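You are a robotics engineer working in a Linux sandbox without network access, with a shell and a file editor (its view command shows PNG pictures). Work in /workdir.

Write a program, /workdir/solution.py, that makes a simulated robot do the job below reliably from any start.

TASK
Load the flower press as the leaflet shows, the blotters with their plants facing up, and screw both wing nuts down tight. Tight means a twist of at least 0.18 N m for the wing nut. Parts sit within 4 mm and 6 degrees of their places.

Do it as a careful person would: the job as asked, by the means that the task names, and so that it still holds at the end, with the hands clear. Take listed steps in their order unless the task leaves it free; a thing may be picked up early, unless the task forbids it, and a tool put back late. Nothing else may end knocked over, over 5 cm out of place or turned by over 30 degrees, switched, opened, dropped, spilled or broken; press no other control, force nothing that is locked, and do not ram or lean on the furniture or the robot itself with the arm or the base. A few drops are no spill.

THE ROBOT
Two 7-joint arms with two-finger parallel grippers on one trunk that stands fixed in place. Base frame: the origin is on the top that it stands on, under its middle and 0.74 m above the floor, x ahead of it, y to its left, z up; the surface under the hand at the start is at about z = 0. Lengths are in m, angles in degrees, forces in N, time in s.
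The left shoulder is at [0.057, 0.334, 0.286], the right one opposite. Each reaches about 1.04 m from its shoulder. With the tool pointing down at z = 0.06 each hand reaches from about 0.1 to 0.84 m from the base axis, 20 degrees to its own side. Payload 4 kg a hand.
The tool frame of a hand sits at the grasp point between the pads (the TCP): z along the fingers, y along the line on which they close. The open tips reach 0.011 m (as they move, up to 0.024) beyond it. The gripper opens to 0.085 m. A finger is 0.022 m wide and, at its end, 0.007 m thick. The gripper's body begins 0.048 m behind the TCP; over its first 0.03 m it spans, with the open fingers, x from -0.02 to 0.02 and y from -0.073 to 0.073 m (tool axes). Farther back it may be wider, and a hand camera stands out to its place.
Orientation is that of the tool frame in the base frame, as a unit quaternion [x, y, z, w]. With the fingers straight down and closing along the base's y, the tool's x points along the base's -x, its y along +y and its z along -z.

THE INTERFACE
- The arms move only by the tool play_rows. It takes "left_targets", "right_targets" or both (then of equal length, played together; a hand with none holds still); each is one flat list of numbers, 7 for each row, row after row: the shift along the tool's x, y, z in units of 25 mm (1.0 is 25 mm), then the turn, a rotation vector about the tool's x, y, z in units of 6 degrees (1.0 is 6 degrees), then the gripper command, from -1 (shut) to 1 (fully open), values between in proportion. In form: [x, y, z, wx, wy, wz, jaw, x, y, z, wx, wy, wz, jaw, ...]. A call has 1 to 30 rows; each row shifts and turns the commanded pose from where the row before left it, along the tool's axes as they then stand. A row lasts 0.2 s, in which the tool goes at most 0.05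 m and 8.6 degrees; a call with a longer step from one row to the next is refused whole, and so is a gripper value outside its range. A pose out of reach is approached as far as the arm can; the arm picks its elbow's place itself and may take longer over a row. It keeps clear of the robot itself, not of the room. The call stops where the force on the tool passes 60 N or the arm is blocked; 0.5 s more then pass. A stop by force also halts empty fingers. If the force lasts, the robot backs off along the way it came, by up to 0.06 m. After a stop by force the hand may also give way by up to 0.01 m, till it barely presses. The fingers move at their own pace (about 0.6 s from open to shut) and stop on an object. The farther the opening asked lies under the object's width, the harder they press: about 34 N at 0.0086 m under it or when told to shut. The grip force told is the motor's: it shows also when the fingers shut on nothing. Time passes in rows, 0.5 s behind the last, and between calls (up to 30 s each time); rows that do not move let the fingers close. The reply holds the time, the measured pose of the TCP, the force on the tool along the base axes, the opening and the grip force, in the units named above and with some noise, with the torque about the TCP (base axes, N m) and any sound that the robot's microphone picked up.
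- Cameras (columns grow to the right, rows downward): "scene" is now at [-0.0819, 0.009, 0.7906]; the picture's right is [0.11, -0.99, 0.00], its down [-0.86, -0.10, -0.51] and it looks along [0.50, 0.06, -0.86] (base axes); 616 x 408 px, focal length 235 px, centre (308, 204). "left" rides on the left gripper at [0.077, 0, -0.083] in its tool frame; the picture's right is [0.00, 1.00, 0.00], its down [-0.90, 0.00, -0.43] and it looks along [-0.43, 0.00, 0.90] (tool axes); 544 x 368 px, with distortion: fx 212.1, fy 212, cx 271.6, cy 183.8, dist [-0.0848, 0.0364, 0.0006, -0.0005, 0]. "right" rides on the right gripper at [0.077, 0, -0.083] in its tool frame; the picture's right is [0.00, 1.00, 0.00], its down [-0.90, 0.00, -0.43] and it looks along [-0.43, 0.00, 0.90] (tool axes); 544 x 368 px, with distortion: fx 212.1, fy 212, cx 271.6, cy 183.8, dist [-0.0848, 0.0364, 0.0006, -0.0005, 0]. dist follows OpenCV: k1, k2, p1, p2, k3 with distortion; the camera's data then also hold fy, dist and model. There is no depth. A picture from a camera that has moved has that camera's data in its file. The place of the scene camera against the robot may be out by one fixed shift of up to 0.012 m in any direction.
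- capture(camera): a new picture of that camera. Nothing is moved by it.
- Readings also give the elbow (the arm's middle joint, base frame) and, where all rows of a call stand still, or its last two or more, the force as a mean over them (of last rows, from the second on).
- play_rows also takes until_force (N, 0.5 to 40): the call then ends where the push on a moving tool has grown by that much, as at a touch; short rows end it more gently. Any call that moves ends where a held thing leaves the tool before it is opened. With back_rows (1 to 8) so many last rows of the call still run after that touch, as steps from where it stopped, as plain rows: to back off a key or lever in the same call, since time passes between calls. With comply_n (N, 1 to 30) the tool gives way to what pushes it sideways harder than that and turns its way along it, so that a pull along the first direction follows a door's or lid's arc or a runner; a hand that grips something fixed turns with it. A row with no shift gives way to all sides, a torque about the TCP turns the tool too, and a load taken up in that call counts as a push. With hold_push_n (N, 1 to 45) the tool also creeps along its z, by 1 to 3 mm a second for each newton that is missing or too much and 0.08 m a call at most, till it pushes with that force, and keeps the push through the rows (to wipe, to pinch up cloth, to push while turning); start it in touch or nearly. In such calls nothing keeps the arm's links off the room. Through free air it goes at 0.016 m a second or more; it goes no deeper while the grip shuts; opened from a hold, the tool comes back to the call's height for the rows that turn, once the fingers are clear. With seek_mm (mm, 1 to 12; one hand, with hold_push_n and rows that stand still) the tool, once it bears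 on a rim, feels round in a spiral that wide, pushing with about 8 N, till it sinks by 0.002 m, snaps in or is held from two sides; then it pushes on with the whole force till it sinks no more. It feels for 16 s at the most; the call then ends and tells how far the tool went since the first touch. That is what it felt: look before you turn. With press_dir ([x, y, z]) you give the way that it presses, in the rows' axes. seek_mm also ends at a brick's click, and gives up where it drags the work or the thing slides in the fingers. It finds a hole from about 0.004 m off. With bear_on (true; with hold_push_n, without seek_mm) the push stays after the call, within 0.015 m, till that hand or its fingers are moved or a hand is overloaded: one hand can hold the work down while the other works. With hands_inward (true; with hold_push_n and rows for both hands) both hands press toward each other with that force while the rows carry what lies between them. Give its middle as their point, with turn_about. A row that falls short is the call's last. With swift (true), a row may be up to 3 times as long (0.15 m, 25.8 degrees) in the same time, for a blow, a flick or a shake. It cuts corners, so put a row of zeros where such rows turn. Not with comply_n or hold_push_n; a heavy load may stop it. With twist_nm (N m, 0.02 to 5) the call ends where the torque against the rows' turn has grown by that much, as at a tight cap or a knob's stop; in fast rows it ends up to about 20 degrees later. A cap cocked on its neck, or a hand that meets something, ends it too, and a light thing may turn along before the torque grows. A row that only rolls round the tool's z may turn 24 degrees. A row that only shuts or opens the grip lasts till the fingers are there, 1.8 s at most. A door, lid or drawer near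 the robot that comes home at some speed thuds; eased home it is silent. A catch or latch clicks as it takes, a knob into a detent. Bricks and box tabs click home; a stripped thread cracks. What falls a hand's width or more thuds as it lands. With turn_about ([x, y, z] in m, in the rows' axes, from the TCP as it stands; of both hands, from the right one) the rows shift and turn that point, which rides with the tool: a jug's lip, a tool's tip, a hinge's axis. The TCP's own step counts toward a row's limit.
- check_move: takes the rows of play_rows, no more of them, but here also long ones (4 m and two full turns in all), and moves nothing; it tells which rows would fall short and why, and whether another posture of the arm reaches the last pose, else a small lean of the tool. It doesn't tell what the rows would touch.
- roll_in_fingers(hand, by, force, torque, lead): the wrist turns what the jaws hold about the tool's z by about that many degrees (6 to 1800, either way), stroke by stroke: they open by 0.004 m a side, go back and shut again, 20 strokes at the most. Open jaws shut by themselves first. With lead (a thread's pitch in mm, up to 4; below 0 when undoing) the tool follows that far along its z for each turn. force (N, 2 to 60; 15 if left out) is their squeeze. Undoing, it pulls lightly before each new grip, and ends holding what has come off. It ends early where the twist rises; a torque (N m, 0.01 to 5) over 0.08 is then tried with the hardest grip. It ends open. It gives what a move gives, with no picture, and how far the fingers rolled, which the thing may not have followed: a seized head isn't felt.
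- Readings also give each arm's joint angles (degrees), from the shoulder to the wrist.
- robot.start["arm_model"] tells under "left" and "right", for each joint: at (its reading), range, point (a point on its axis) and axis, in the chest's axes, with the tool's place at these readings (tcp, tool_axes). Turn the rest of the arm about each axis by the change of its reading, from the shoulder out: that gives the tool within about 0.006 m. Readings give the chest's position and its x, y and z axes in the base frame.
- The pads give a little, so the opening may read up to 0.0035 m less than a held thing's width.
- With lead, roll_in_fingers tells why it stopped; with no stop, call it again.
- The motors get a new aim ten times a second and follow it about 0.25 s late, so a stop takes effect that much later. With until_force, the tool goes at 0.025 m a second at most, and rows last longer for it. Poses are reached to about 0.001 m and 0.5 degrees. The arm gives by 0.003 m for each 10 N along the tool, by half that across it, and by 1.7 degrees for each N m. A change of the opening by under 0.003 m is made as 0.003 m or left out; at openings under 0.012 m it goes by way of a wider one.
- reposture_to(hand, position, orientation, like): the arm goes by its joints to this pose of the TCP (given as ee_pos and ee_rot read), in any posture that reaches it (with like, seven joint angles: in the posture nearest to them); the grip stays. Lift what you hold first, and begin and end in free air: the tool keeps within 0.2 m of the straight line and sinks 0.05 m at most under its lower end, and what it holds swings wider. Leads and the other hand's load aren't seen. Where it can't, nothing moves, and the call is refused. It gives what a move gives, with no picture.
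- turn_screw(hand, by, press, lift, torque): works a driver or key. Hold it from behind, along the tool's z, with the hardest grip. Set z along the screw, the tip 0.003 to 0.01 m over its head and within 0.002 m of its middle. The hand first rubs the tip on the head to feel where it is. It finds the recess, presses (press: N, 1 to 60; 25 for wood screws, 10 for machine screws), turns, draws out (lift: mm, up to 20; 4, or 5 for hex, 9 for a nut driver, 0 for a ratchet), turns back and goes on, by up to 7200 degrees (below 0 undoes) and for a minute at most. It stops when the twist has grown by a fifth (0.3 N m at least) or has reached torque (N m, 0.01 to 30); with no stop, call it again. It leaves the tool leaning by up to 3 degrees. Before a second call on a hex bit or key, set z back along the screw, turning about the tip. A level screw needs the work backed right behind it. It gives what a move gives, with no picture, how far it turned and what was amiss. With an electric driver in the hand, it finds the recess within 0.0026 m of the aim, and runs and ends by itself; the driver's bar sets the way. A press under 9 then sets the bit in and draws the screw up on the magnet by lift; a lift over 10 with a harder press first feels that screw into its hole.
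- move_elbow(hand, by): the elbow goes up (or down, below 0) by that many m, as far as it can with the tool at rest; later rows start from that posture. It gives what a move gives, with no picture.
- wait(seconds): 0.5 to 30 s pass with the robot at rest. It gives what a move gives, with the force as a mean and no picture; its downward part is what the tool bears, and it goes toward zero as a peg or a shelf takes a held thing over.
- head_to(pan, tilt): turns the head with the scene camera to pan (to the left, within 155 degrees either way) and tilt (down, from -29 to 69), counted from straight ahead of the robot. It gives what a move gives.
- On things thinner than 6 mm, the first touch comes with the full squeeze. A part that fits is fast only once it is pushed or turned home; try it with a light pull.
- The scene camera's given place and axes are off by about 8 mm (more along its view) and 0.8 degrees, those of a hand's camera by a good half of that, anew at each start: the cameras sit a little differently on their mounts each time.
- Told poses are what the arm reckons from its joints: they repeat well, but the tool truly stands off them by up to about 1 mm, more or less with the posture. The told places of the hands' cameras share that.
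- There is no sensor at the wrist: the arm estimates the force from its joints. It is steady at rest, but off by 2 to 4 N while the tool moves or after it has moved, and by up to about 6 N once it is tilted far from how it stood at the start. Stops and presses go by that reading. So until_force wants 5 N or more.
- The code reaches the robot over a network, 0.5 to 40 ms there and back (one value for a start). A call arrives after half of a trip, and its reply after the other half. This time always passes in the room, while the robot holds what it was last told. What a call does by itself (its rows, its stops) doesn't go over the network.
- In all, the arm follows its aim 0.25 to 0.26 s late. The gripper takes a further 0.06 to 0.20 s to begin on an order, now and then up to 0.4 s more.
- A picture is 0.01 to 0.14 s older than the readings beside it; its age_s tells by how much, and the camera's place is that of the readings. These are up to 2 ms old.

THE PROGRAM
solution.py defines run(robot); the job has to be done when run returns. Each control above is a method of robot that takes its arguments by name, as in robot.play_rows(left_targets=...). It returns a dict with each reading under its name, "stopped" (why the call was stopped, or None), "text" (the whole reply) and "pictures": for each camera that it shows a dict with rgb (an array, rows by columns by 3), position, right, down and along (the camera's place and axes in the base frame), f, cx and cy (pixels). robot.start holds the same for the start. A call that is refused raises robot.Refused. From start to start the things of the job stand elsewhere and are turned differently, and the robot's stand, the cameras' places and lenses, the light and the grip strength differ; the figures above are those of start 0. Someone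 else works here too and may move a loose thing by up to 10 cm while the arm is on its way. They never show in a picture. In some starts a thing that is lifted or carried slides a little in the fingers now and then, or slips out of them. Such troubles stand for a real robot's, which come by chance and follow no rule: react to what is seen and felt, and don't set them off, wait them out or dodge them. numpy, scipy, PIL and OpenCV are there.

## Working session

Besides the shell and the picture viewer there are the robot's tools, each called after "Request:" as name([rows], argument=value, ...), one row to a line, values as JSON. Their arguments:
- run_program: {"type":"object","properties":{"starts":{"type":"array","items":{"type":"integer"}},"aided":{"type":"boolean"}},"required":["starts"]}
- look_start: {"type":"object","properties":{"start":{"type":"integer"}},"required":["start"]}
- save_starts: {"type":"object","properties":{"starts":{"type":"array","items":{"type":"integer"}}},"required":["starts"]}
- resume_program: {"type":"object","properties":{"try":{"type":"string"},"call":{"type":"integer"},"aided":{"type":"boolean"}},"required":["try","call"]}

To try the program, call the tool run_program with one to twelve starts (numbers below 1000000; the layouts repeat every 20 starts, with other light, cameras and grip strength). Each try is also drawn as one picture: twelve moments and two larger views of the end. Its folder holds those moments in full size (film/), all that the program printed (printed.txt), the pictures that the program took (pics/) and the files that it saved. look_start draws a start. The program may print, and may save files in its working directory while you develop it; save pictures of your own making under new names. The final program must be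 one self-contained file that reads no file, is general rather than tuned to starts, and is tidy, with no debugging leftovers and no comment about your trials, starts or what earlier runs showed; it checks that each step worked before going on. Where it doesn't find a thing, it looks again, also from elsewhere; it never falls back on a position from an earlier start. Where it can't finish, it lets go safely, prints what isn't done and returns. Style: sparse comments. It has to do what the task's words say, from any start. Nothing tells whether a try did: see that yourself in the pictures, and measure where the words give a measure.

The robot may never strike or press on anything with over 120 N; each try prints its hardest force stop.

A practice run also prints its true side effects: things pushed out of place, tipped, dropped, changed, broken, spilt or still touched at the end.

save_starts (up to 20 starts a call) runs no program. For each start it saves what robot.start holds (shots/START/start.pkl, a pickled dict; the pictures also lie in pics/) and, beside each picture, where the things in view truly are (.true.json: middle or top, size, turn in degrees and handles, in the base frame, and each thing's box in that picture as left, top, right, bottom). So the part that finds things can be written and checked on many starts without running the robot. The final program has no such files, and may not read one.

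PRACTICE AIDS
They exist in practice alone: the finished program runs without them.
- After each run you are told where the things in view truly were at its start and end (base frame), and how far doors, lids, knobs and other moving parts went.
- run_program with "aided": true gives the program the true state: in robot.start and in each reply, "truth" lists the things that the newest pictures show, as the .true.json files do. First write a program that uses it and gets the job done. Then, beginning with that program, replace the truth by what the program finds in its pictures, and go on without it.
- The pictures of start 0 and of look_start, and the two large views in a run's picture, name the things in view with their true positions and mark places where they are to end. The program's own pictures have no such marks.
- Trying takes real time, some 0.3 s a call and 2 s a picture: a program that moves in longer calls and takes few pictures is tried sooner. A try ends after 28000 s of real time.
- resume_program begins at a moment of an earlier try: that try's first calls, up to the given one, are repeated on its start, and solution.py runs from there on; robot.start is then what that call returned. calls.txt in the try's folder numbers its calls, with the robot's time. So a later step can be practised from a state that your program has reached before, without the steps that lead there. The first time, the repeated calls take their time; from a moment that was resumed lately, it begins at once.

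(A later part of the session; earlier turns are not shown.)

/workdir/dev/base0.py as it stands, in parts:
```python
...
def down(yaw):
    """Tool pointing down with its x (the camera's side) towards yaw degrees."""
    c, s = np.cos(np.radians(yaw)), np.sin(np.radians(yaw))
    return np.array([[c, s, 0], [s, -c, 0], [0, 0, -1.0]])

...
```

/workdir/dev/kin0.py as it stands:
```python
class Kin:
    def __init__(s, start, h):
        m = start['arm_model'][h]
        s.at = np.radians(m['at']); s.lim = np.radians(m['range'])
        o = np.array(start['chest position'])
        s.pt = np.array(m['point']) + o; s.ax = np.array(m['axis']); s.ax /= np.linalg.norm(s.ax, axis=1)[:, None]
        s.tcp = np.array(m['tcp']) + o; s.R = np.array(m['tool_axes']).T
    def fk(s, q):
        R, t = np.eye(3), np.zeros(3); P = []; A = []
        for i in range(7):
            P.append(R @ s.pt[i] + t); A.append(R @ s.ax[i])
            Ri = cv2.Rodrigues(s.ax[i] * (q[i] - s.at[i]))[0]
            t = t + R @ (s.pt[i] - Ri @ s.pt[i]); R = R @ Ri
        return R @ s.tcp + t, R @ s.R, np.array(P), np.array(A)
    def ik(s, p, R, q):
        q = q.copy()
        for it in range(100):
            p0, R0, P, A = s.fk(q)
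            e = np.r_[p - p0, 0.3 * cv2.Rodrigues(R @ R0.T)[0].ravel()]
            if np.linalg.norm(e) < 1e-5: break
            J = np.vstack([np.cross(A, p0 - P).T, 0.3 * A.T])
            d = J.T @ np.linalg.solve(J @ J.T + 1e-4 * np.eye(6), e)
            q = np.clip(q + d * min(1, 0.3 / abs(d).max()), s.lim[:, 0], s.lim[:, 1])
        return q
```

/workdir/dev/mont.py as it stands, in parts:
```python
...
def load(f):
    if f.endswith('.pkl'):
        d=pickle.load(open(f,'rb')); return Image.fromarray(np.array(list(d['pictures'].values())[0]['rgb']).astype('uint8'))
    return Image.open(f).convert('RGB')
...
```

View /workdir/dev/a.png

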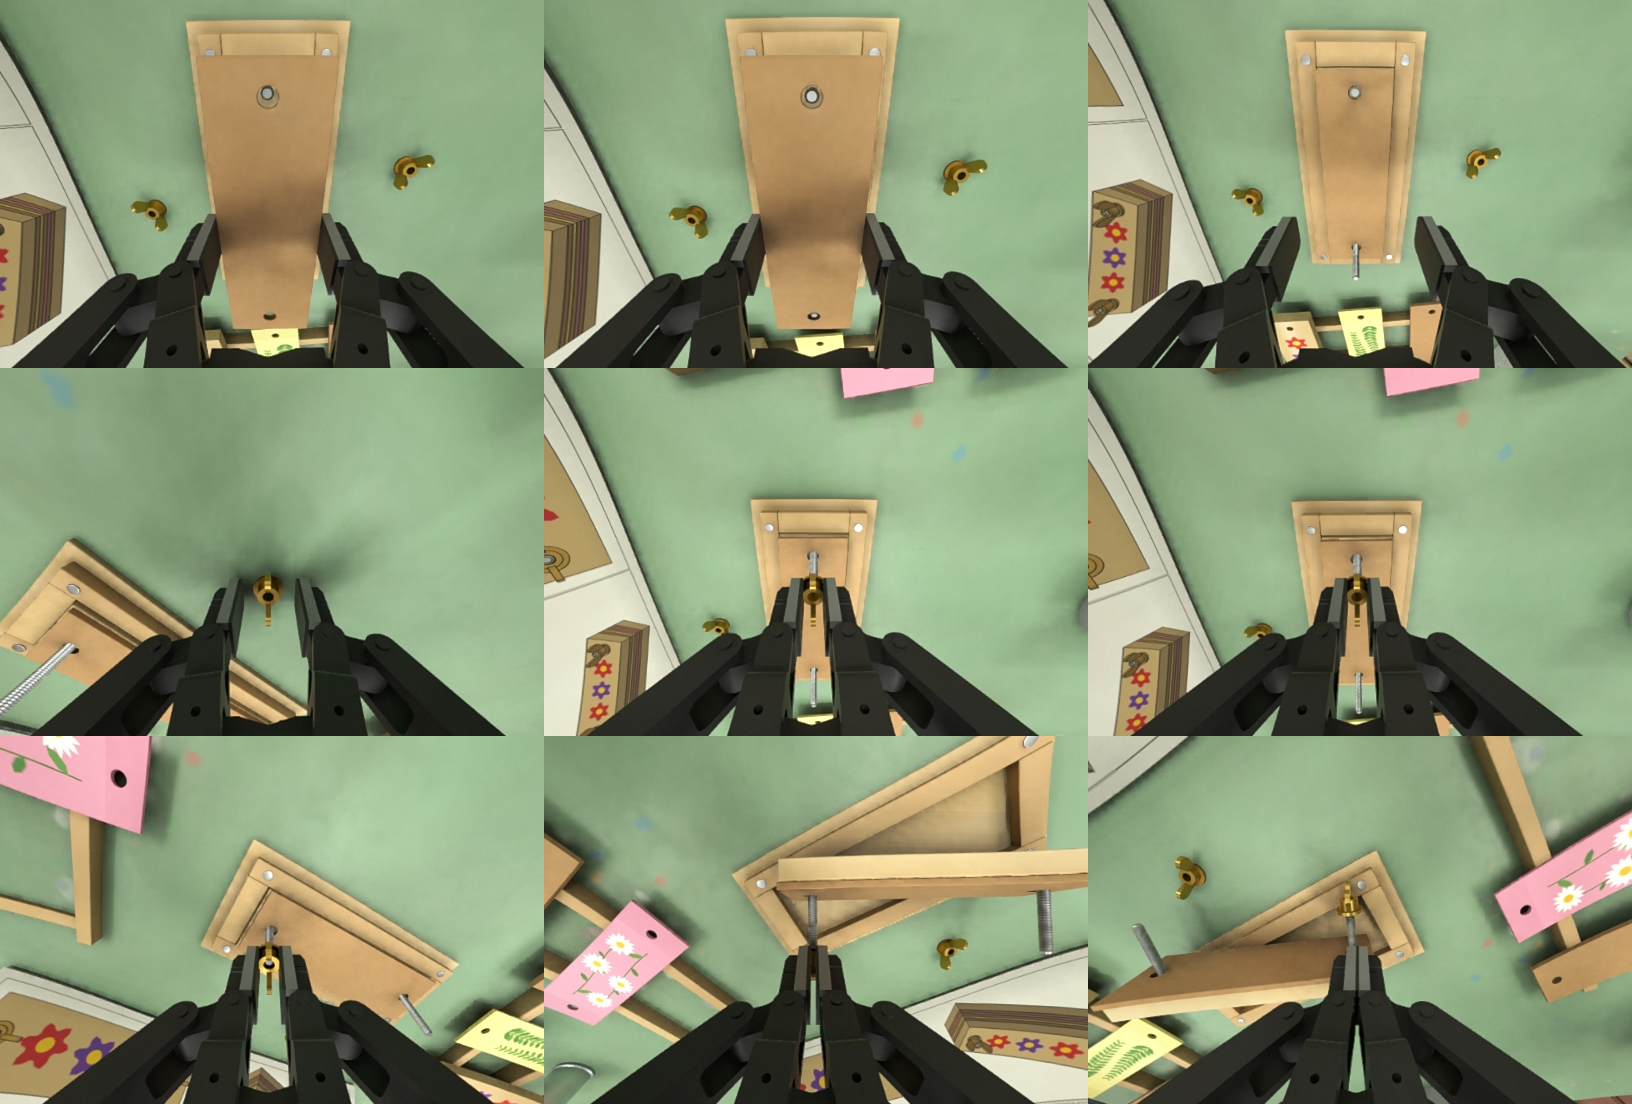

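```bash
cd /workdir; cat > dev/base1.py <<'E'
def tr(r, *names):
    for t in r['truth']:
        if any(n in t['name'] for n in names) and np.hypot(t['centre'][0] - .33, t['centre'][1] - .01) < .1: print('    ', t['name'], t['centre'], t['yaw'], t['tilt'], t['foot_top_z'], {k: v for k, v in t.items() if k not in ('name', 'centre', 'size', 'yaw', 'tilt', 'foot_top_z')} or '')
def extra(r): print('   |', ' | '.join(l for l in r['text'].split('\n') if not l.startswith(('left_', 'right_', 'chest', 'head'))))
class A:
    def __init__(s, robot, h, model=None):
        s.r, s.h, s.st = robot, h, robot.start; s.K = Kin(robot.start, h) if 'arm_model' in robot.start else None
        if h + '_ee_pos' not in s.st: s.st = robot.wait(seconds=0.5)
        s.p, s.R = s.pose(); s.jaw = s.st[h + '_finger_gap'] / .0852 * 2 - 1 if s.st[h + '_gripper_force'] < 5 else -1
        s.jaw = min(1, s.jaw)
    def pose(s): return np.array(s.st[s.h + '_ee_pos']), Rot.from_quat(s.st[s.h + '_ee_rot']).as_matrix()
    def q(s): return np.radians(s.st[s.h + '_joint angles'])
    def play(s, rows, **k):
        s.st = s.r.play_rows(**{s.h + '_targets': [float(v) for r in rows for v in r]}, **k)
        for r in rows:
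            s.p = s.p + s.R @ np.array(r[:3]) * .025; s.R = s.R @ Rot.from_rotvec(np.radians(r[3:6]) * 6).as_matrix()
        if s.st['stopped']: print('STOP', s.st['stopped'][:110])
        if s.st['stopped'] or 'hold_push_n' in k or 'comply_n' in k: s.p, s.R = s.pose()
    def err(s, tag=''):
        p1, R1 = s.pose()
        print(tag, (p1 * 1000).round(1), 'err', ((p1 - s.p) * 1000).round(1), np.degrees(Rot.from_matrix(s.R.T @ R1).as_rotvec()).round(2), 'F', s.st[s.h + '_wrist_force'], 'M', s.st[s.h + '_moment'], 'g', s.st[s.h + '_finger_gap'], s.st[s.h + '_gripper_force'], 'j7', s.st[s.h + '_joint angles'][6], 't', s.st['t'], [l for l in s.st['text'].split('\n') if 'sound' in l or 'heard' in l] or '')
    def go(s, p, R=None, step=0.04, **k):
        p0, R0 = s.p, s.R; p = np.array(p, float); R = R0 if R is None else R
        rv = Rot.from_matrix(R0.T @ R).as_rotvec()
        n = int(max(1, np.ceil(np.linalg.norm(p - p0) / step), np.ceil(np.degrees(np.linalg.norm(rv)) / 8)))
        rows = [[*((R0 @ Rot.from_rotvec(rv * i / n).as_matrix()).T @ (p - p0) / n / 0.025), *(np.degrees(rv) / n / 6), s.jaw] for i in range(n)]
        for i in range(0, n, 30): s.play(rows[i:i + 30], **k)
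    def wait(s, t=.5): s.st = s.r.wait(seconds=t)
    def grip(s, gap):
        s.jaw = gap / 0.085 * 2 - 1; s.play([[0] * 6 + [s.jaw]] * 2)
    def rp(s, p, R, seed=None):
        like = np.degrees(s.K.ik(np.array(p), R, s.q() if seed is None else np.radians(seed)))
        s.st = s.r.reposture_to(hand=s.h, position=list(p), orientation=list(Rot.from_matrix(R).as_quat()), like=list(like)); s.p, s.R = np.array(p, float), R
    def cap(s, name):
        r = s.r.capture(camera=s.h); pickle.dump(r, open(name + '.pkl', 'wb')); return r
E
cat > dev/e3.py <<'E'
def run(robot):
    L, R = A(robot, 'left'), A(robot, 'right')
    L.go([0.35, 0.4, 0.33]); L.go([0.2, 0.65, 0.33])
    R.rp([0.388, -0.238, 0.2], down(-80), [10, 20, 0, 90, 0, 70, 0])
    a = R; z = 0.017
    for i, (x, y, yaw, t) in enumerate([(0.388, -0.238, -80, .004), (0.299, -0.253, -80, .003), (0.227, 0.261, -83, .004), (0.317, 0.272, -83, .003), (0.211, -0.268, -80, .004), (0.406, 0.282, -83, .012)]):
        if i == 4:
            R.go([0.33, -0.3, 0.33]); R.go([0.25, -0.62, 0.33]); a = L
            L.go([0.35, 0.4, 0.33]); L.rp([0.35, 0.2, 0.25], down(100), [10, 20, 0, 90, 0, 70, 0])
        f = 180 if i >= 4 else 0
        a.grip(0.066); a.go([x, y, 0.1], down(yaw + f)); a.go([x, y, 0.028], step=0.01); a.err('down')
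        for k in range(4 if i < 2 else 1): a.wait(); a.err(' wait')
        a.grip(0.0 if i in (1, 3) else 0.051); a.err('grip')
        a.go([x, y, 0.1], step=.02); a.go([0.33, 0.01, 0.1], down(-90 + f)); a.go([0.33, 0.01, 0.078]); a.err('above')
        for k in range(4 if i < 2 else 1): a.wait(); a.err(' wait')
        print(a.st[a.h + '_joint angles'])
        tr(a.cap('above%d' % i), 'card', 'blot', 'board')
        a.go([0.33, 0.01, max(0.037, z + 0.015)], step=.005); a.err('low'); a.grip(0.066); a.go([0.33, 0.01, 0.1]); z += t
    tr(a.cap('stack'), 'card', 'blot', 'board')
    a.go([0.22, -0.004, 0.1], down(49)); a.grip(0.03); a.go([0.22, -0.004, 0.028], step=.01); a.wait(1); a.grip(0); a.err('nut')
    a.go([0.22, -0.004, 0.1], step=.01); a.go([0.33, 0.08, 0.1], down(90)); a.go([0.33, 0.08, 0.091]); a.wait(1); a.err('over')
    print(a.st['text'])
    tr(a.cap('nut'), 'nut')
    a.wait()
E
cat dev/base0.py dev/kin0.py dev/base1.py dev/e3.py > solution.py
cat > dev/reach.py <<'E'
exec(open('dev/base0.py').read()+open('dev/kin0.py').read())
st=pickle.load(open('shots/0/start.pkl','rb'))
for h,sy in(('left',1),('right',-1)):
  K=Kin(st,h)
  print(h,[ (np.round(K.fk(np.zeros(7))[i],4).tolist()) for i in (0,1,2,3)])
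E
python3 dev/reach.py
```

```text
left [[0.06, 0.3288, 1.3307], [[-1.0, -0.0003, -0.0002], [0.0003, -1.0, -0.0001], [-0.0002, -0.0001, 1.0]], [[0.0601, 0.3302, 0.1576], [0.0601, 0.3356, 0.2859], [0.0601, 0.3419, 0.4964], [0.06, 0.3356, 0.7067], [0.06, 0.3292, 0.9152], [0.06, 0.329, 1.0212], [0.06, 0.3288, 1.1886]], [[0.0, 0.0, -1.0], [0.0, 1.0, 0.0], [-0.0001, -0.0, 1.0], [0.0001, 1.0, 0.0001], [-0.0001, -0.0, 1.0], [0.0001, 1.0, 0.0001], [-0.0002, -0.0001, 1.0]]]
right [[0.0599, -0.3284, 1.3305], [[-1.0, 0.0001, -0.0003], [-0.0001, -1.0, -0.0], [-0.0003, -0.0, 1.0]], [[0.0601, -0.3298, 0.1576], [0.0601, -0.3352, 0.2859], [0.0601, -0.3416, 0.4963], [0.0601, -0.3352, 0.7067], [0.06, -0.3288, 0.9151], [0.06, -0.3287, 1.021], [0.06, -0.3285, 1.1885]], [[0.0, 0.0, 1.0], [-0.0001, 1.0, 0.0], [0.0001, -0.0, -1.0], [-0.0001, 1.0, 0.0001], [0.0001, 0.0001, -1.0], [-0.0001, 1.0, -0.0], [0.0003, 0.0, -1.0]]]
```

Request:
run_program(starts=[5], aided=true)

```text
start 5: the program ran to its end; ended at 172 s after 109 calls; force stops 0; side effects: fp nut0 is still touched; picture: runs/004_start5/film.png
truly, at the start (base frame, m): corrugated card middle [0.227, 0.261, 0.016], turned -83.0 degrees; daisy blotter middle [0.299, -0.253, 0.016], turned -80.0 degrees; corrugated card middle [0.388, -0.238, 0.016], turned -80.0 degrees; fern blotter middle [0.317, 0.272, 0.016], turned -83.0 degrees; corrugated card middle [0.211, -0.268, 0.016], turned -80.0 degrees; press top board middle [0.406, 0.282, 0.02], turned -83.0 degrees; wing nut middle [0.22, -0.004, 0.009], turned 49.0 degrees; wing nut middle [0.431, 0.035, 0.009], turned 131.0 degrees; flower press leaflet middle [0.589, -0.041, 0.133], turned -90.0 degrees; press bottom board middle [0.33,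 0.01, 0.032], turned -90.0 degrees; round mold tube middle [0.4, -0.47, 0.038], turned -90.0 degrees; sheet rest middle [0.299, -0.253, 0.007], turned -80.0 degrees; sheet rest middle [0.317, 0.272, 0.007], turned -83.0 degrees; six-sided mold tube middle [0.295, -0.43, 0.038], turned -98.0 degrees; square mold tube middle [0.305, -0.515, 0.038], turned -78.0 degrees
truly, at the end (base frame, m): corrugated card middle [0.332, 0.009, 0.026], turned -90.0 degrees; daisy blotter middle [0.331, 0.01, 0.022], turned -90.0 degrees; corrugated card middle [0.33, 0.01, 0.019], turned -90.0 degrees; fern blotter middle [0.331, 0.009, 0.029], turned -90.0 degrees; corrugated card middle [0.331, 0.008, 0.033], turned -90.0 degrees; press top board middle [0.33, 0.01, 0.041], turned -90.0 degrees; wing nut middle [0.33, 0.081, 0.073], turned 90.0 degrees; wing nut middle [0.431, 0.035, 0.009], turned 131.0 degrees; press bottom board middle [0.33, 0.01, 0.032], turned -90.0 degrees; sheet rest middle [0.317, 0.272, 0.007], turned -83.0 degrees; flower press leaflet middle [0.589, -0.041, 0.133], turned -90.0 degrees; square mold tube middle [0.305, -0.515, 0.038], turned -78.0 degrees; wick bar middle [0.225, -0.725, 0.007], turned -87.0 degrees; sheet rest middle [0.299, -0.253, 0.007], turned -80.0 degrees; six-sided mold tube middle [0.295, -0.43, 0.038], turned -98.0 degrees; round mold tube middle [0.4, -0.47, 0.038], turned -90.0 degrees
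] err [-0.5  0.   0.8] [ 0.    0.   -0.08] F [-0.1, -0.3, 0.8] M [-0.01, 0.08, 0.35] g 0.054 7.7 j7 -129.2 t 151.0 
 wait [329.8   9.8  78.3] err [-0.2 -0.2  0.3] [ 0.    0.   -0.08] F [0.0, 0.6, 0.8] M [-0.18, 0.08, 0.34] g 0.054 8.1 j7 -129.2 t 152.0 
[58.4, 33.2, 12.4, 110.3, -11.2, 37.6, -129.2]
     corrugated card [0.332, 0.01, 0.026] -90.0 0 [0.024, 0.028] 
     daisy blotter [0.331, 0.01, 0.022] -90.0 0 [0.021, 0.024] 
     corrugated card [0.33, 0.01, 0.019] -90.0 0 [0.017, 0.021] 
     fern blotter [0.331, 0.01, 0.029] -90.0 0 [0.028, 0.031] 
     corrugated card [0.331, 0.009, 0.033] -90.0 0 [0.031, 0.035] 
     press top board [0.33, 0.01, 0.07] -90.0 0 [0.064, 0.076] 
     press bottom board [0.33, 0.01, 0.032] -90.0 0 [0.005, 0.059] 
low [330.5   9.7  52.8] err [ 0.5 -0.3  2.8] [-0.57 -0.24 -0.  ] F [0.6, 1.1, 8.3] M [0.05, -0.07, 0.46] g 0.054 11.5 j7 -129.6 t 154.3 
     corrugated card [0.332, 0.009, 0.026] -90.0 0 [0.024, 0.028] 
     daisy blotter [0.331, 0.01, 0.022] -90.0 0 [0.021, 0.024] 
     corrugated card [0.33, 0.01, 0.019] -90.0 0 [0.017, 0.021] 
     fern blotter [0.331, 0.009, 0.029] -90.0 0 [0.028, 0.031] 
     corrugated card [0.331, 0.008, 0.033] -90.0 0 [0.031, 0.035] 
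     press top board [0.33, 0.01, 0.041] -90.0 0 [0.035, 0.047] 
     press bottom board [0.33, 0.01, 0.032] -90.0 0 [0.005, 0.059] 
nut [219.2  -3.9  27.8] err [-0.8  0.1 -0.2] [ 0.    0.   -0.03] F [1.1, 0.9, 2.6] M [-0.13, 0.08, 0.44] g 0.0123 39.9 j7 -111.5 t 165.0 
over [330.1  79.9  91.4] err [ 0.1 -0.1  0.4] [0. 0. 0.] F [0.0, -0.9, 1.9] M [0.05, -0.12, 0.32] g 0.0123 39.4 j7 -122.9 t 171.2 
t: 171.2
left_ee_pos: [0.3301, 0.0799, 0.0914]
left_ee_rot: [0.707, 0.707, 0.0, 0.0]
left_wrist_force: [0.0, -0.9, 1.9]
left_mean force: [-0.06, -0.85, 1.97]
left_moment: [0.05, -0.12, 0.32]
left_finger_gap: 0.0123
left_gripper_force: 39.4
left_joint angles: [51.7, 27.1, 12.2, 119.1, -9.6, 34.7, -122.9]
left_elbow: [0.184, 0.1818, 0.6599]
right_ee_pos: [0.2499, -0.6204, 0.3289]
right_ee_rot: [-0.707, 0.707, 0.0, 0.0]
right_wrist_force: [-0.5, -0.9, 0.9]
right_mean force: [-0.57, -0.9, 0.95]
right_moment: [0.2, -0.05, 0.08]
right_finger_gap: 0.0663
right_gripper_force: 0.0
right_joint angles: [54.8, -17.9, 94.8, 98.4, 18.1, 80.6, -52.8]
right_elbow: [-0.0011, -0.4381, 0.6882]
chest position: [0.0002, 0.0001, 0.2858]
chest axes: [[1.0, 0.0, 0.0], [0.0, 1.0, 0.0], [0.0, 0.0, 1.0]]
head pan, tilt: [10.7, 62.2]
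     wing nut [0.33, 0.081, 0.073] 90.0 1 [0.064, 0.082]
```

```bash
cd /workdir; d=$(ls -d runs/* | tail -1); head -32 $d/printed.txt | cut -c1-200; tail -3 $d/calls.txt
```

```text
down [ 387.9 -237.7   28.1] err [-0.1  0.3  0.1] [-0.26  0.22  0.02] F [-0.1, -0.5, -0.5] M [0.17, -0.15, 0.22] g 0.066 0.2 j7 -84.1 t 22.2 
 wait [ 387.8 -237.8   28. ] err [-0.2  0.2  0. ] [-0.26  0.22  0.02] F [-0.1, -0.5, -0.7] M [0.18, -0.15, 0.22] g 0.066 0.1 j7 -84.0 t 23.2 
 wait [ 387.9 -237.7   28.1] err [-0.1  0.3  0.1] [-0.26  0.22  0.02] F [0.0, -0.5, -0.8] M [0.19, -0.14, 0.22] g 0.0663 0.1 j7 -84.0 t 24.3 
 wait [ 387.9 -237.7   28.1] err [-0.1  0.3  0.1] [-0.26  0.22  0.02] F [-0.2, -0.4, -0.7] M [0.17, -0.16, 0.22] g 0.066 0.0 j7 -84.0 t 25.3 
 wait [ 387.9 -237.7   28.1] err [-0.1  0.3  0.1] [-0.26  0.22  0.02] F [-0.1, -0.5, -0.7] M [0.17, -0.16, 0.21] g 0.0663 0.1 j7 -84.0 t 26.3 
grip [ 387.8 -237.8   28. ] err [-0.2  0.2  0. ] [-0.26  0.22  0.02] F [0.4, -0.7, -1.2] M [0.19, -0.06, 0.21] g 0.054 8.1 j7 -84.0 t 27.6 
above [329.9  10.   77.9] err [-0.1  0.  -0.1] [ 0.    0.   -0.08] F [-0.5, -2.0, -1.1] M [0.34, -0.06, 0.12] g 0.054 7.9 j7 -129.4 t 31.6 
 wait [329.7  10.1  78.3] err [-0.3  0.1  0.3] [ 0.08 -0.08 -0.08] F [-0.4, -1.7, -1.0] M [0.3, -0.06, 0.12] g 0.054 7.5 j7 -129.4 t 32.6 
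 wait [329.7  10.1  78.2] err [-0.3  0.1  0.2] [ 0.08 -0.08 -0.08] F [-0.4, -1.7, -1.0] M [0.3, -0.05, 0.12] g 0.054 8.1 j7 -129.4 t 33.6 
 wait [329.7  10.1  78.2] err [-0.3  0.1  0.2] [ 0.08 -0.08 -0.08] F [-0.3, -1.8, -1.0] M [0.3, -0.03, 0.13] g 0.054 8.3 j7 -129.4 t 34.6 
 wait [329.7  10.1  78.2] err [-0.3  0.1  0.2] [ 0.08 -0.08 -0.08] F [-0.3, -1.8, -1.0] M [0.3, -0.04, 0.12] g 0.054 7.7 j7 -129.4 t 35.7 
[61.3, 34.6, 14.3, 107.5, -12.8, 39.4, -129.4]
     corrugated card [0.33, 0.011, 0.067] -90.0 0 [0.064, 0.069] 
     press bottom board [0.33, 0.01, 0.032] -90.0 0 [0.005, 0.059] 
low [330.3   9.7  36.4] err [ 0.3 -0.3 -0.6] [ 0.    0.   -0.08] F [0.0, -0.5, 0.4] M [0.21, 0.02, 0.22] g 0.054 8.0 j7 -127.6 t 38.0 
down [ 299.3 -252.7   27.3] err [ 0.3  0.3 -0.7] [0.07 0.09 0.02] F [0.9, -1.4, 0.9] M [0.31, 0.05, 0.21] g 0.0663 0.1 j7 -79.7 t 45.2 
 wait [ 299.3 -252.6   27.7] err [ 0.3  0.4 -0.3] [0.   0.   0.02] F [1.0, -1.3, 0.9] M [0.3, 0.06, 0.21] g 0.0663 0.1 j7 -79.7 t 46.2 
 wait [ 299.2 -252.7   27.6] err [ 0.2  0.3 -0.4] [0.   0.   0.02] F [0.9, -1.3, 0.9] M [0.31, 0.05, 0.21] g 0.0663 0.0 j7 -79.7 t 47.2 
 wait [ 299.2 -252.7   27.6] err [ 0.2  0.3 -0.4] [0.   0.   0.02] F [0.9, -1.4, 0.9] M [0.3, 0.04, 0.21] g 0.0663 0.1 j7 -79.7 t 48.3 
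 wait [ 299.2 -252.7   27.6] err [ 0.2  0.3 -0.4] [0.   0.   0.02] F [1.0, -1.4, 0.8] M [0.31, 0.06, 0.21] g 0.0663 0.1 j7 -79.7 t 49.3 
grip [ 299.2 -252.7   27.6] err [ 0.2  0.3 -0.4] [0.   0.   0.02] F [0.8, -1.6, -0.3] M [0.34, 0.02, 0.2] g 0.054 39.8 j7 -79.7 t 51.1 
above [330.1  10.1  77.8] err [ 0.1  0.1 -0.2] [ 0.08  0.08 -0.  ] F [0.9, -0.4, -0.4] M [0.02, 0.02, 0.2] g 0.054 40.0 j7 -128.9 t 55.3 
 wait [329.9   9.9  77.7] err [-0.1 -0.1 -0.3] [ 0.08  0.08 -0.  ] F [1.1, -0.6, -0.3] M [0.07, 0.06, 0.2] g 0.054 39.7 j7 -128.9 t 56.3 
 wait [329.9  10.   77.7] err [-0.1  0.  -0.3] [ 0.08  0.08 -0.  ] F [1.1, -0.6, -0.3] M [0.07, 0.06, 0.2] g 0.054 39.9 j7 -128.9 t 57.3 
 wait [329.9   9.9  77.7] err [-0.1 -0.1 -0.3] [ 0.08  0.08 -0.  ] F [1.2, -0.7, -0.3] M [0.08, 0.07, 0.2] g 0.054 39.7 j7 -128.9 t 58.3 
 wait [329.9  10.   77.7] err [-0.1  0.  -0.3] [ 0.08  0.08 -0.  ] F [1.0, -0.6, -0.3] M [0.07, 0.05, 0.2] g 0.054 39.1 j7 -128.9 t 59.4 
[62.0, 34.8, 15.3, 107.4, -13.5, 39.6, -128.9]
     daisy blotter [0.33, 0.01, 0.066] -90.0 0 [0.064, 0.067] 
     corrugated card [0.33, 0.01, 0.019] -90.0 0 [0.017, 0.021] 
     press bottom board [0.33, 0.01, 0.032] -90.0 0 [0.005, 0.059] 
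low [330.7   9.9  39.9] err [ 0.7 -0.1  2.9] [-0.16  0.   -0.  ] F [-1.7, -2.2, 7.6] M [0.11, 0.05, 0.25] g 0.054 40.0 j7 -127.0 t 61.7 
down [227.4 260.6  27.3] err [ 0.4 -0.4 -0.7] [-0.08 -0.09  0.03] F [1.3, 0.2, 0.0] M [0.06, 0.15, 0.18] g 0.0663 0.0 j7 -147.4 t 69.7 
107 171.2 s wait
108 171.3 s capture
109 172.3 s wait
```

```bash
cd /workdir; cat > dev/e4.py <<'E'
def run(robot):
    a = A(robot, 'left'); a.p = np.array([0.33, 0.08, 0.091]); a.R = down(90)
    def T(): 
        r = robot.capture(camera='left')
        print('      ', [(t['name'][:5], t['centre'], t['yaw'], t['tilt'], t['foot_top_z']) for t in r['truth'] if (t['name'] == 'wing nut' and t['centre'][2] > .02) or 'bottom' in t['name']])
    for z in (0.087, 0.085, 0.083, 0.081, 0.079):
        a.go([0.33, 0.079, z], step=.001); a.err('z'); T()
    for k in range(6):
        a.play([[0, 0, 0, 0, 0, 1, a.jaw]] * 5); a.err('turn'); 
    T()
    for s in range(16):
        a.grip(0.044); a.go([0.33, 0.08, a.p[2] - 0.0005]); a.play([[0, 0, 0, 0, 0, -3, a.jaw]] * 10); a.err('back'); a.grip(0.008); a.err('grip')
        a.play([[0, 0, 0, 0, 0, 1.5, a.jaw]] * 20, twist_nm=0.3); a.err('turn'); T()
        if a.st['stopped']: extra(a.st); break
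    a.grip(0.044); a.go(a.p + [0, 0, .05])
E
cat dev/base0.py dev/kin0.py dev/base1.py dev/e4.py > solution.py
```

```text
(no output)
```

Request:
resume_program(try="004_start5", call=109, aided=true)

```text
start 5: the program ran to its end; ended at 213 s after 31 calls; force stops 0; side effects: none; picture: runs/005_start5/film.png
truly, at the start (base frame, m): corrugated card middle [0.227, 0.261, 0.016], turned -83.0 degrees; daisy blotter middle [0.299, -0.253, 0.016], turned -80.0 degrees; corrugated card middle [0.388, -0.238, 0.016], turned -80.0 degrees; fern blotter middle [0.317, 0.272, 0.016], turned -83.0 degrees; corrugated card middle [0.211, -0.268, 0.016], turned -80.0 degrees; press top board middle [0.406, 0.282, 0.02], turned -83.0 degrees; wing nut middle [0.22, -0.004, 0.009], turned 49.0 degrees; wing nut middle [0.431, 0.035, 0.009], turned 131.0 degrees; flower press leaflet middle [0.589, -0.041, 0.133], turned -90.0 degrees; press bottom board middle [0.33, 0.01, 0.032], turned -90.0 degrees; round mold tube middle [0.4, -0.47, 0.038], turned -90.0 degrees; sheet rest middle [0.299, -0.253, 0.007], turned -80.0 degrees; sheet rest middle [0.317, 0.272, 0.007], turned -83.0 degrees; six-sided mold tube middle [0.295, -0.43, 0.038], turned -98.0 degrees; square mold tube middle [0.305, -0.515, 0.038], turned -78.0 degrees
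truly, at the end (base frame, m): corrugated card middle [0.331, 0.01, 0.026], turned -90.0 degrees; daisy blotter middle [0.33, 0.01, 0.022], turned -90.0 degrees; corrugated card middle [0.33, 0.01, 0.019], turned -90.0 degrees; fern blotter middle [0.331, 0.01, 0.029], turned -90.0 degrees; corrugated card middle [0.33, 0.009, 0.033], turned -90.0 degrees; press top board middle [0.33, 0.01, 0.041], turned -90.0 degrees; wing nut middle [0.33, 0.08, 0.061], turned 37.0 degrees; wing nut middle [0.431, 0.035, 0.009], turned 131.0 degrees; press bottom board middle [0.33, 0.01, 0.032], turned -90.0 degrees; sheet rest middle [0.317, 0.272, 0.007], turned -83.0 degrees; flower press leaflet middle [0.589, -0.041, 0.133], turned -90.0 degrees; square mold tube middle [0.305, -0.515, 0.038], turned -78.0 degrees; wick bar middle [0.225, -0.725, 0.007], turned -87.0 degrees; six-sided mold tube middle [0.295, -0.43, 0.038], turned -98.0 degrees; sheet rest middle [0.299, -0.253, 0.007], turned -80.0 degrees; round mold tube middle [0.4, -0.47, 0.038], turned -90.0 degrees
.  ] F [1.7, -0.1, 5.7] M [-0.02, 0.15, 0.36] g 0.0123 40.0 j7 -122.3 t 177.8 
       [('wing ', [0.33, 0.08, 0.062], 90.0, 0, [0.053, 0.071]), ('press', [0.33, 0.01, 0.032], -90.0, 0, [0.005, 0.059])]
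turn [330.   79.   80.3] err [ 0.  -0.   1.3] [ 0.06 -0.1  -0.1 ] F [-0.7, 0.4, 3.6] M [-0.06, -0.1, 0.22] g 0.0123 39.7 j7 -99.5 t 179.4 
turn [329.7  79.3  80.2] err [-0.3  0.3  1.2] [0.11 0.03 0.09] F [1.4, 0.2, 4.0] M [-0.1, 0.24, 0.37] g 0.0123 39.7 j7 -76.7 t 180.9 
turn [329.5  79.5  80.2] err [-0.5  0.5  1.2] [0.23 0.11 0.11] F [0.5, -0.1, 5.6] M [-0.1, 0.05, 0.34] g 0.0123 40.1 j7 -55.8 t 182.4 
turn [329.6  80.   80.1] err [-0.4  1.   1.1] [0.36 0.02 0.13] F [0.2, 1.4, 4.8] M [0.05, 0.1, 0.27] g 0.0123 39.5 j7 -33.2 t 183.9 
turn [330.   80.3  80. ] err [0.  1.3 1. ] [0.16 0.04 0.  ] F [-1.1, 1.1, 6.6] M [0.28, -0.19, 0.33] g 0.0123 39.7 j7 -10.1 t 185.4 
turn [330.   80.4  79.9] err [0.  1.4 0.9] [ 0.16 -0.    0.16] F [0.8, -0.5, 5.8] M [0.44, 0.24, 0.38] g 0.0123 39.4 j7 13.0 t 187.0 
       [('wing ', [0.33, 0.079, 0.061], -89.0, 0, [0.052, 0.07]), ('press', [0.33, 0.009, 0.032], -90.0, 0, [0.005, 0.059])]
back [330.   80.   78.2] err [ 0.   0.  -0.3] [-0.08 -0.08 -0.16] F [-0.5, -2.6, -1.8] M [0.31, -0.16, 0.29] g 0.0441 0.0 j7 -82.9 t 192.4 
grip [330.   80.   78.6] err [0.  0.  0.1] [-0.   -0.16 -0.16] F [-0.1, -0.8, -0.2] M [0.1, -0.15, 0.19] g 0.0123 19.4 j7 -83.0 t 194.2 
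turn [329.7  79.7  78.1] err [-0.3 -0.3 -0.4] [ 0.24  0.24 -0.16] F [1.3, -2.1, 1.8] M [0.23, 0.17, 0.19] g 0.0123 18.9 j7 55.7 t 201.1 
       [('wing ', [0.33, 0.08, 0.061], 92.0, 0, [0.052, 0.07]), ('press', [0.33, 0.01, 0.032], -90.0, 0, [0.005, 0.059])]
back [329.9  79.4  78.1] err [-0.1 -0.6  0.1] [-0.08  0.24 -0.16] F [1.9, -2.4, 0.3] M [0.19, 0.16, 0.21] g 0.0444 0.1 j7 -70.5 t 206.2 
grip [329.4  79.5  78.1] err [-0.6 -0.5  0.1] [-0.08  0.08 -0.16] F [0.5, -2.1, 1.9] M [0.11, 0.0, 0.19] g 0.0123 17.4 j7 -70.5 t 207.5 
STOP stopped in row 7 (left hand): the torque grew by the amount asked; the commanded pose is now the measured one
turn [329.5  79.7  78. ] err [0. 0. 0.] [0. 0. 0.] F [-0.2, -2.1, 1.5] M [0.24, -0.04, 0.39] g 0.0123 18.1 j7 -22.6 t 210.3 
       [('wing ', [0.33, 0.08, 0.061], 37.0, 0, [0.052, 0.069]), ('press', [0.33, 0.01, 0.032], -90.0, 0, [0.005, 0.059])]
   | t: 210.3 | left joints allow a turn about the tool's z of: [320.0, -170.0] | stopped in row 7 (left hand): the torque grew by the amount asked; the commanded pose is now the measured one
```

```bash
cd /workdir; d=$(ls -d runs/* | tail -1); head -44 $d/printed.txt | cut -c1-200; tail -3 $d/calls.txt
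```

```text
z [329.8  79.2  87.4] err [-0.2  0.2  0.4] [ 0.  0. -0.] F [3.2, -0.5, 1.7] M [-0.02, 0.4, 0.31] g 0.0123 40.3 j7 -122.8 t 173.8 
       [('wing ', [0.33, 0.08, 0.069], 90.0, 1, [0.06, 0.078]), ('press', [0.33, 0.01, 0.032], -90.0, 0, [0.005, 0.059])]
z [330.   79.5  85.3] err [0.  0.5 0.3] [ 0.  0. -0.] F [1.0, -1.2, 1.0] M [0.03, 0.0, 0.37] g 0.0123 39.4 j7 -122.7 t 175.0 
       [('wing ', [0.33, 0.08, 0.067], 90.0, 1, [0.058, 0.076]), ('press', [0.33, 0.01, 0.032], -90.0, 0, [0.005, 0.059])]
z [329.8  79.3  82.4] err [-0.2  0.3 -0.6] [ 0.    0.16 -0.  ] F [0.6, -0.7, 3.4] M [0.01, 0.0, 0.41] g 0.0123 40.3 j7 -122.6 t 175.9 
       [('wing ', [0.33, 0.08, 0.064], 90.0, 1, [0.055, 0.073]), ('press', [0.33, 0.01, 0.032], -90.0, 0, [0.005, 0.059])]
z [330.1  78.9  80.6] err [ 0.1 -0.1 -0.4] [ 0.  0. -0.] F [1.6, -0.6, 3.4] M [0.0, 0.1, 0.35] g 0.0123 39.6 j7 -122.4 t 176.9 
       [('wing ', [0.33, 0.08, 0.062], 90.0, 0, [0.053, 0.071]), ('press', [0.33, 0.01, 0.032], -90.0, 0, [0.005, 0.059])]
z [330.2  78.9  80.5] err [ 0.2 -0.1  1.5] [ 0.16 -0.   -0.  ] F [1.7, -0.1, 5.7] M [-0.02, 0.15, 0.36] g 0.0123 40.0 j7 -122.3 t 177.8 
       [('wing ', [0.33, 0.08, 0.062], 90.0, 0, [0.053, 0.071]), ('press', [0.33, 0.01, 0.032], -90.0, 0, [0.005, 0.059])]
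turn [330.   79.   80.3] err [ 0.  -0.   1.3] [ 0.06 -0.1  -0.1 ] F [-0.7, 0.4, 3.6] M [-0.06, -0.1, 0.22] g 0.0123 39.7 j7 -99.5 t 179.4 
turn [329.7  79.3  80.2] err [-0.3  0.3  1.2] [0.11 0.03 0.09] F [1.4, 0.2, 4.0] M [-0.1, 0.24, 0.37] g 0.0123 39.7 j7 -76.7 t 180.9 
turn [329.5  79.5  80.2] err [-0.5  0.5  1.2] [0.23 0.11 0.11] F [0.5, -0.1, 5.6] M [-0.1, 0.05, 0.34] g 0.0123 40.1 j7 -55.8 t 182.4 
turn [329.6  80.   80.1] err [-0.4  1.   1.1] [0.36 0.02 0.13] F [0.2, 1.4, 4.8] M [0.05, 0.1, 0.27] g 0.0123 39.5 j7 -33.2 t 183.9 
turn [330.   80.3  80. ] err [0.  1.3 1. ] [0.16 0.04 0.  ] F [-1.1, 1.1, 6.6] M [0.28, -0.19, 0.33] g 0.0123 39.7 j7 -10.1 t 185.4 
turn [330.   80.4  79.9] err [0.  1.4 0.9] [ 0.16 -0.    0.16] F [0.8, -0.5, 5.8] M [0.44, 0.24, 0.38] g 0.0123 39.4 j7 13.0 t 187.0 
       [('wing ', [0.33, 0.079, 0.061], -89.0, 0, [0.052, 0.07]), ('press', [0.33, 0.009, 0.032], -90.0, 0, [0.005, 0.059])]
back [330.   80.   78.2] err [ 0.   0.  -0.3] [-0.08 -0.08 -0.16] F [-0.5, -2.6, -1.8] M [0.31, -0.16, 0.29] g 0.0441 0.0 j7 -82.9 t 192.4 
grip [330.   80.   78.6] err [0.  0.  0.1] [-0.   -0.16 -0.16] F [-0.1, -0.8, -0.2] M [0.1, -0.15, 0.19] g 0.0123 19.4 j7 -83.0 t 194.2 
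turn [329.7  79.7  78.1] err [-0.3 -0.3 -0.4] [ 0.24  0.24 -0.16] F [1.3, -2.1, 1.8] M [0.23, 0.17, 0.19] g 0.0123 18.9 j7 55.7 t 201.1 
       [('wing ', [0.33, 0.08, 0.061], 92.0, 0, [0.052, 0.07]), ('press', [0.33, 0.01, 0.032], -90.0, 0, [0.005, 0.059])]
back [329.9  79.4  78.1] err [-0.1 -0.6  0.1] [-0.08  0.24 -0.16] F [1.9, -2.4, 0.3] M [0.19, 0.16, 0.21] g 0.0444 0.1 j7 -70.5 t 206.2 
grip [329.4  79.5  78.1] err [-0.6 -0.5  0.1] [-0.08  0.08 -0.16] F [0.5, -2.1, 1.9] M [0.11, 0.0, 0.19] g 0.0123 17.4 j7 -70.5 t 207.5 
STOP stopped in row 7 (left hand): the torque grew by the amount asked; the commanded pose is now the measured one
turn [329.5  79.7  78. ] err [0. 0. 0.] [0. 0. 0.] F [-0.2, -2.1, 1.5] M [0.24, -0.04, 0.39] g 0.0123 18.1 j7 -22.6 t 210.3 
       [('wing ', [0.33, 0.08, 0.061], 37.0, 0, [0.052, 0.069]), ('press', [0.33, 0.01, 0.032], -90.0, 0, [0.005, 0.059])]
   | t: 210.3 | left joints allow a turn about the tool's z of: [320.0, -170.0] | stopped in row 7 (left hand): the torque grew by the amount asked; the commanded pose is now the measured one
138 210.3 s capture
139 211.6 s play_rows
140 212.6 s play_rows
```

```bash
cd /workdir; cat > dev/e5.py <<'E'
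def run(robot):
    a = A(robot, 'left'); a.jaw = 0.008/.085*2-1
    def T(): 
        r = robot.capture(camera='left')
        print('      ', [(t['name'][:5], t['centre'], t['yaw'], t['tilt'], t['foot_top_z']) for t in r['truth'] if (t['name'] == 'wing nut' and t['centre'][2] > .02) or 'bottom' in t['name']])
        return [t for t in r['truth'] if t['name'] == 'wing nut' and t['centre'][2] > .02][0]
    a.go([0.33, 0.08, 0.0775], down(-90)); 
    for s in range(16):
        a.grip(0.044); a.go([0.33, 0.08, a.p[2] - 0.0005]); a.play([[0, 0, 0, 0, 0, -3, a.jaw]] * 10); a.grip(0.009); print(a.st['left_joint angles'])
        for k in range(3):
            a.play([[0, 0, 0, 0, 0, 2, a.jaw]] * 5); a.err('turn')
            if a.st['left_finger_gap'] > .013: break
        t = T()
        if a.st['left_finger_gap'] > .013 or t['foot_top_z'][0] < .0475: break
    a.wait()
E
cat dev/base0.py dev/kin0.py dev/base1.py dev/e5.py > solution.py
```

```text
(no output)
```

Request:
resume_program(try="005_start5", call=137, aided=true)

```text
start 5: the program ran to its end; ended at 307 s after 66 calls; force stops 0; side effects: fp nut0 is still touched; picture: runs/006_start5/film.png
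truly, at the start (base frame, m): corrugated card middle [0.227, 0.261, 0.016], turned -83.0 degrees; daisy blotter middle [0.299, -0.253, 0.016], turned -80.0 degrees; corrugated card middle [0.388, -0.238, 0.016], turned -80.0 degrees; fern blotter middle [0.317, 0.272, 0.016], turned -83.0 degrees; corrugated card middle [0.211, -0.268, 0.016], turned -80.0 degrees; press top board middle [0.406, 0.282, 0.02], turned -83.0 degrees; wing nut middle [0.22, -0.004, 0.009], turned 49.0 degrees; wing nut middle [0.431, 0.035, 0.009], turned 131.0 degrees; flower press leaflet middle [0.589, -0.041, 0.133], turned -90.0 degrees; press bottom board middle [0.33, 0.01, 0.032], turned -90.0 degrees; round mold tube middle [0.4, -0.47, 0.038], turned -90.0 degrees; sheet rest middle [0.299, -0.253, 0.007], turned -80.0 degrees; sheet rest middle [0.317, 0.272, 0.007], turned -83.0 degrees; six-sided mold tube middle [0.295, -0.43, 0.038], turned -98.0 degrees; square mold tube middle [0.305, -0.515, 0.038], turned -78.0 degrees
truly, at the end (base frame, m): daisy blotter middle [0.329, 0.01, 0.022], turned -90.0 degrees; corrugated card middle [0.328, 0.01, 0.019], turned -90.0 degrees; corrugated card middle [0.328, 0.009, 0.033], turned -90.0 degrees; press top board middle [0.328, 0.01, 0.041], turned -90.0 degrees; wing nut middle [0.33, 0.08, 0.056], turned -69.0 degrees; wing nut middle [0.431, 0.035, 0.009], turned 131.0 degrees; press bottom board middle [0.33, 0.01, 0.032], turned -90.0 degrees; sheet rest middle [0.317, 0.272, 0.007], turned -83.0 degrees; flower press leaflet middle [0.589, -0.041, 0.133], turned -90.0 degrees; square mold tube middle [0.305, -0.515, 0.038], turned -78.0 degrees; wick bar middle [0.225, -0.725, 0.007], turned -87.0 degrees; sheet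 rest middle [0.299, -0.253, 0.007], turned -80.0 degrees; six-sided mold tube middle [0.295, -0.43, 0.038], turned -98.0 degrees; round mold tube middle [0.4, -0.47, 0.038], turned -90.0 degrees; candle mold leaflet middle [0.593, -0.705, 0.133], turned -90.0 degrees
3] g 0.0117 11.2 j7 103.8 t 260.3 
       [('wing ', [0.33, 0.079, 0.058], -69.0, 0, [0.049, 0.067]), ('press', [0.33, 0.009, 0.032], -90.0, 0, [0.005, 0.059])]
[92.4, 70.3, 95.5, 121.2, -70.2, 84.5, -61.7]
turn [330.2  79.6  75.4] err [ 0.2 -0.4  0.4] [ 0.   -0.   -0.13] F [4.4, -2.0, 0.0] M [-0.04, 0.17, 0.38] g 0.0117 10.7 j7 -6.0 t 268.8 
turn [329.8  79.4  75.3] err [-0.2 -0.6  0.3] [ 0.22 -0.06  0.13] F [5.6, -2.7, 1.8] M [-0.13, 0.26, 0.35] g 0.0117 11.4 j7 48.6 t 270.3 
turn [329.7  79.6  75. ] err [-0.3 -0.4 -0. ] [-0.    0.16 -0.16] F [0.4, -1.4, -1.4] M [0.11, -0.11, 0.32] g 0.0117 10.4 j7 101.3 t 271.9 
       [('wing ', [0.33, 0.08, 0.058], 111.0, 0, [0.049, 0.067]), ('press', [0.33, 0.01, 0.032], -90.0, 0, [0.005, 0.059])]
[92.5, 68.4, 93.6, 121.2, -69.6, 82.0, -62.5]
turn [329.7  79.5  75. ] err [-0.3 -0.5  0.5] [ 0.36 -0.02 -0.49] F [-0.4, -1.2, -0.8] M [0.07, -0.07, 0.33] g 0.0117 11.0 j7 -6.1 t 280.2 
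turn [329.7  79.8  74.8] err [-0.3 -0.2  0.3] [ 0.22 -0.06 -0.2 ] F [0.6, -0.3, 0.9] M [-0.07, 0.07, 0.24] g 0.0117 10.9 j7 49.3 t 281.8 
turn [329.8  80.   74.7] err [-0.2  0.   0.2] [-0.16 -0.16 -0.16] F [0.7, -0.1, 1.7] M [-0.19, -0.16, 0.27] g 0.0117 10.9 j7 102.2 t 283.3 
       [('wing ', [0.33, 0.08, 0.057], -69.0, 0, [0.048, 0.066]), ('press', [0.33, 0.01, 0.032], -90.0, 0, [0.005, 0.059])]
[92.2, 69.4, 94.4, 121.1, -70.0, 83.5, -62.1]
turn [329.3  79.9  74.3] err [-0.7 -0.1  0.3] [ 0.2  -0.3  -0.38] F [1.5, 0.3, 1.2] M [0.03, 0.07, 0.21] g 0.0117 11.0 j7 -5.2 t 291.7 
turn [329.8  79.5  74.1] err [-0.2 -0.5  0.1] [-0.03 -0.11 -0.09] F [0.8, -1.3, 0.8] M [0.16, 0.14, 0.29] g 0.0117 11.2 j7 50.7 t 293.2 
turn [329.7  79.7  73.9] err [-0.3 -0.3 -0.1] [-0.24 -0.08 -0.16] F [0.7, -2.4, 0.7] M [0.2, 0.01, 0.38] g 0.0117 11.0 j7 103.9 t 294.7 
       [('wing ', [0.33, 0.079, 0.057], 111.0, 0, [0.048, 0.066]), ('press', [0.33, 0.009, 0.032], -90.0, 0, [0.005, 0.059])]
[92.4, 70.5, 95.5, 121.5, -70.5, 84.4, -61.4]
turn [330.2  79.8  74.1] err [ 0.2 -0.2  0.6] [ 0.11  0.03 -0.16] F [4.3, -0.3, -0.1] M [-0.09, 0.04, 0.31] g 0.0117 10.6 j7 -6.1 t 303.1 
turn [330.   79.4  74.1] err [ 0.  -0.6  0.6] [-0.11  0.03 -0.09] F [1.3, -1.0, 0.4] M [0.03, 0.0, 0.21] g 0.0117 11.2 j7 49.1 t 304.6 
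turn [329.8  79.8  73.7] err [-0.2 -0.2  0.2] [ 0.08 -0.08 -0.32] F [0.9, -1.3, 0.1] M [0.04, 0.11, 0.41] g 0.0117 10.6 j7 101.3 t 306.2 
       [('wing ', [0.33, 0.08, 0.056], -69.0, 0, [0.047, 0.065]), ('press', [0.33, 0.01, 0.032], -90.0, 0, [0.005, 0.059])]
```

```bash
cd /workdir; d=$(ls -d runs/* | tail -1); head -14 $d/printed.txt | cut -c1-200; tail -12 $d/calls.txt
```

```text
[92.6, 68.9, 94.7, 121.3, -69.6, 83.0, -62.2]
turn [329.6  79.4  77.6] err [-0.4 -0.6  0.6] [ 0.11  0.03 -0.27] F [2.9, 0.3, 0.8] M [-0.05, 0.08, 0.42] g 0.0123 15.0 j7 -5.6 t 222.7 
turn [329.7  79.4  77.3] err [-0.3 -0.6  0.3] [ 0.03  0.11 -0.2 ] F [0.0, -2.0, -0.2] M [0.06, -0.05, 0.38] g 0.0123 14.6 j7 50.0 t 224.2 
turn [329.8  80.   77.1] err [-0.2  0.   0.1] [-0.24 -0.08  0.  ] F [0.2, 0.2, 2.7] M [-0.07, 0.09, 0.32] g 0.0117 13.5 j7 103.0 t 225.8 
       [('wing ', [0.33, 0.08, 0.06], 110.0, 0, [0.051, 0.069]), ('press', [0.33, 0.01, 0.032], -90.0, 0, [0.005, 0.059])]
[92.5, 69.8, 95.5, 121.3, -70.1, 84.2, -61.8]
turn [329.2  79.7  77.1] err [-0.8 -0.3  0.6] [ 0.28 -0.16 -0.27] F [0.4, -2.9, 0.0] M [0.26, -0.01, 0.27] g 0.0117 11.0 j7 -5.0 t 234.4 
turn [329.7  79.9  76.8] err [-0.3 -0.1  0.3] [ 0.08 -0.14 -0.34] F [0.4, -1.2, 2.5] M [0.1, -0.06, 0.31] g 0.0117 11.7 j7 50.8 t 235.9 
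turn [329.7  80.2  76.7] err [-0.3  0.2  0.2] [ 0.08 -0.08 -0.16] F [2.6, -1.6, -0.8] M [0.15, 0.17, 0.33] g 0.0117 11.7 j7 104.0 t 237.4 
       [('wing ', [0.33, 0.079, 0.059], -69.0, 0, [0.05, 0.068]), ('press', [0.33, 0.009, 0.032], -90.0, 0, [0.005, 0.059])]
[92.6, 71.1, 96.7, 121.3, -70.5, 85.7, -61.3]
turn [330.   79.5  77.1] err [ 0.  -0.5  1.1] [ 0.08  0.14 -0.13] F [4.1, -1.1, 4.4] M [0.02, 0.27, 0.33] g 0.0117 10.6 j7 -6.0 t 245.8 
turn [330.1  79.5  76.7] err [ 0.1 -0.5  0.7] [-0.14 -0.08  0.13] F [3.9, -2.2, -0.2] M [-0.09, 0.28, 0.29] g 0.0117 10.8 j7 49.7 t 247.3 
turn [329.6  79.9  76.5] err [-0.4 -0.1  0.5] [-0.   -0.16 -0.49] F [2.5, -0.9, 1.1] M [0.03, 0.32, 0.37] g 0.0117 11.3 j7 101.6 t 248.9 
192 293.2 s play_rows
193 294.7 s play_rows
194 294.7 s capture
195 296.1 s play_rows
196 296.8 s play_rows
197 300.3 s play_rows
198 301.6 s play_rows
199 303.1 s play_rows
200 304.6 s play_rows
201 306.2 s play_rows
202 306.2 s capture
203 307.2 s wait
```

```bash
cd /workdir; cat > dev/e6.py <<'E'
def run(robot):
    a = A(robot, 'left'); a.jaw = 0.009/.085*2-1
    def T(n):
        r = a.cap(n)
        t = [t for t in r['truth'] if t['name'] == 'wing nut' and t['centre'][2] > .02][0]; b = [t for t in r['truth'] if 'bottom' in t['name']][0]
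        R = a.pose()[1]; s = a.st
        print(n, 'tool %.1f' % np.degrees(np.arctan2(R[1, 0], R[0, 0])), 'cmd %.1f' % np.degrees(np.arctan2(a.R[1, 0], a.R[0, 0])), 'nut', t['yaw'], t['foot_top_z'][0], 'base', b['yaw'], b['tilt'], 'Mz', s['left_moment'][2], 'F', s['left_wrist_force'], s['left_finger_gap'], s['left_gripper_force'], [l for l in s['text'].split('\n') if not l.startswith(('left', 'right', 'chest', 'head', 't:'))] or '')
    a.grip(0.044); a.go([0.33, 0.08, 0.074]); a.play([[0, 0, 0, 0, 0, -3, a.jaw]] * 10); a.grip(0.009)
    for k in range(40):
        a.play([[0, 0, 0, 0, 0, .5 if a.st['left_finger_gap'] > .0125 else 1, a.jaw]] * 2); T('s%d' % k)
        if a.st['left_finger_gap'] > .024 or a.st['left_joint angles'][6] > 155: break
    a.wait()
E
cat dev/base0.py dev/kin0.py dev/base1.py dev/e6.py > solution.py
```

```text
(no output)
```

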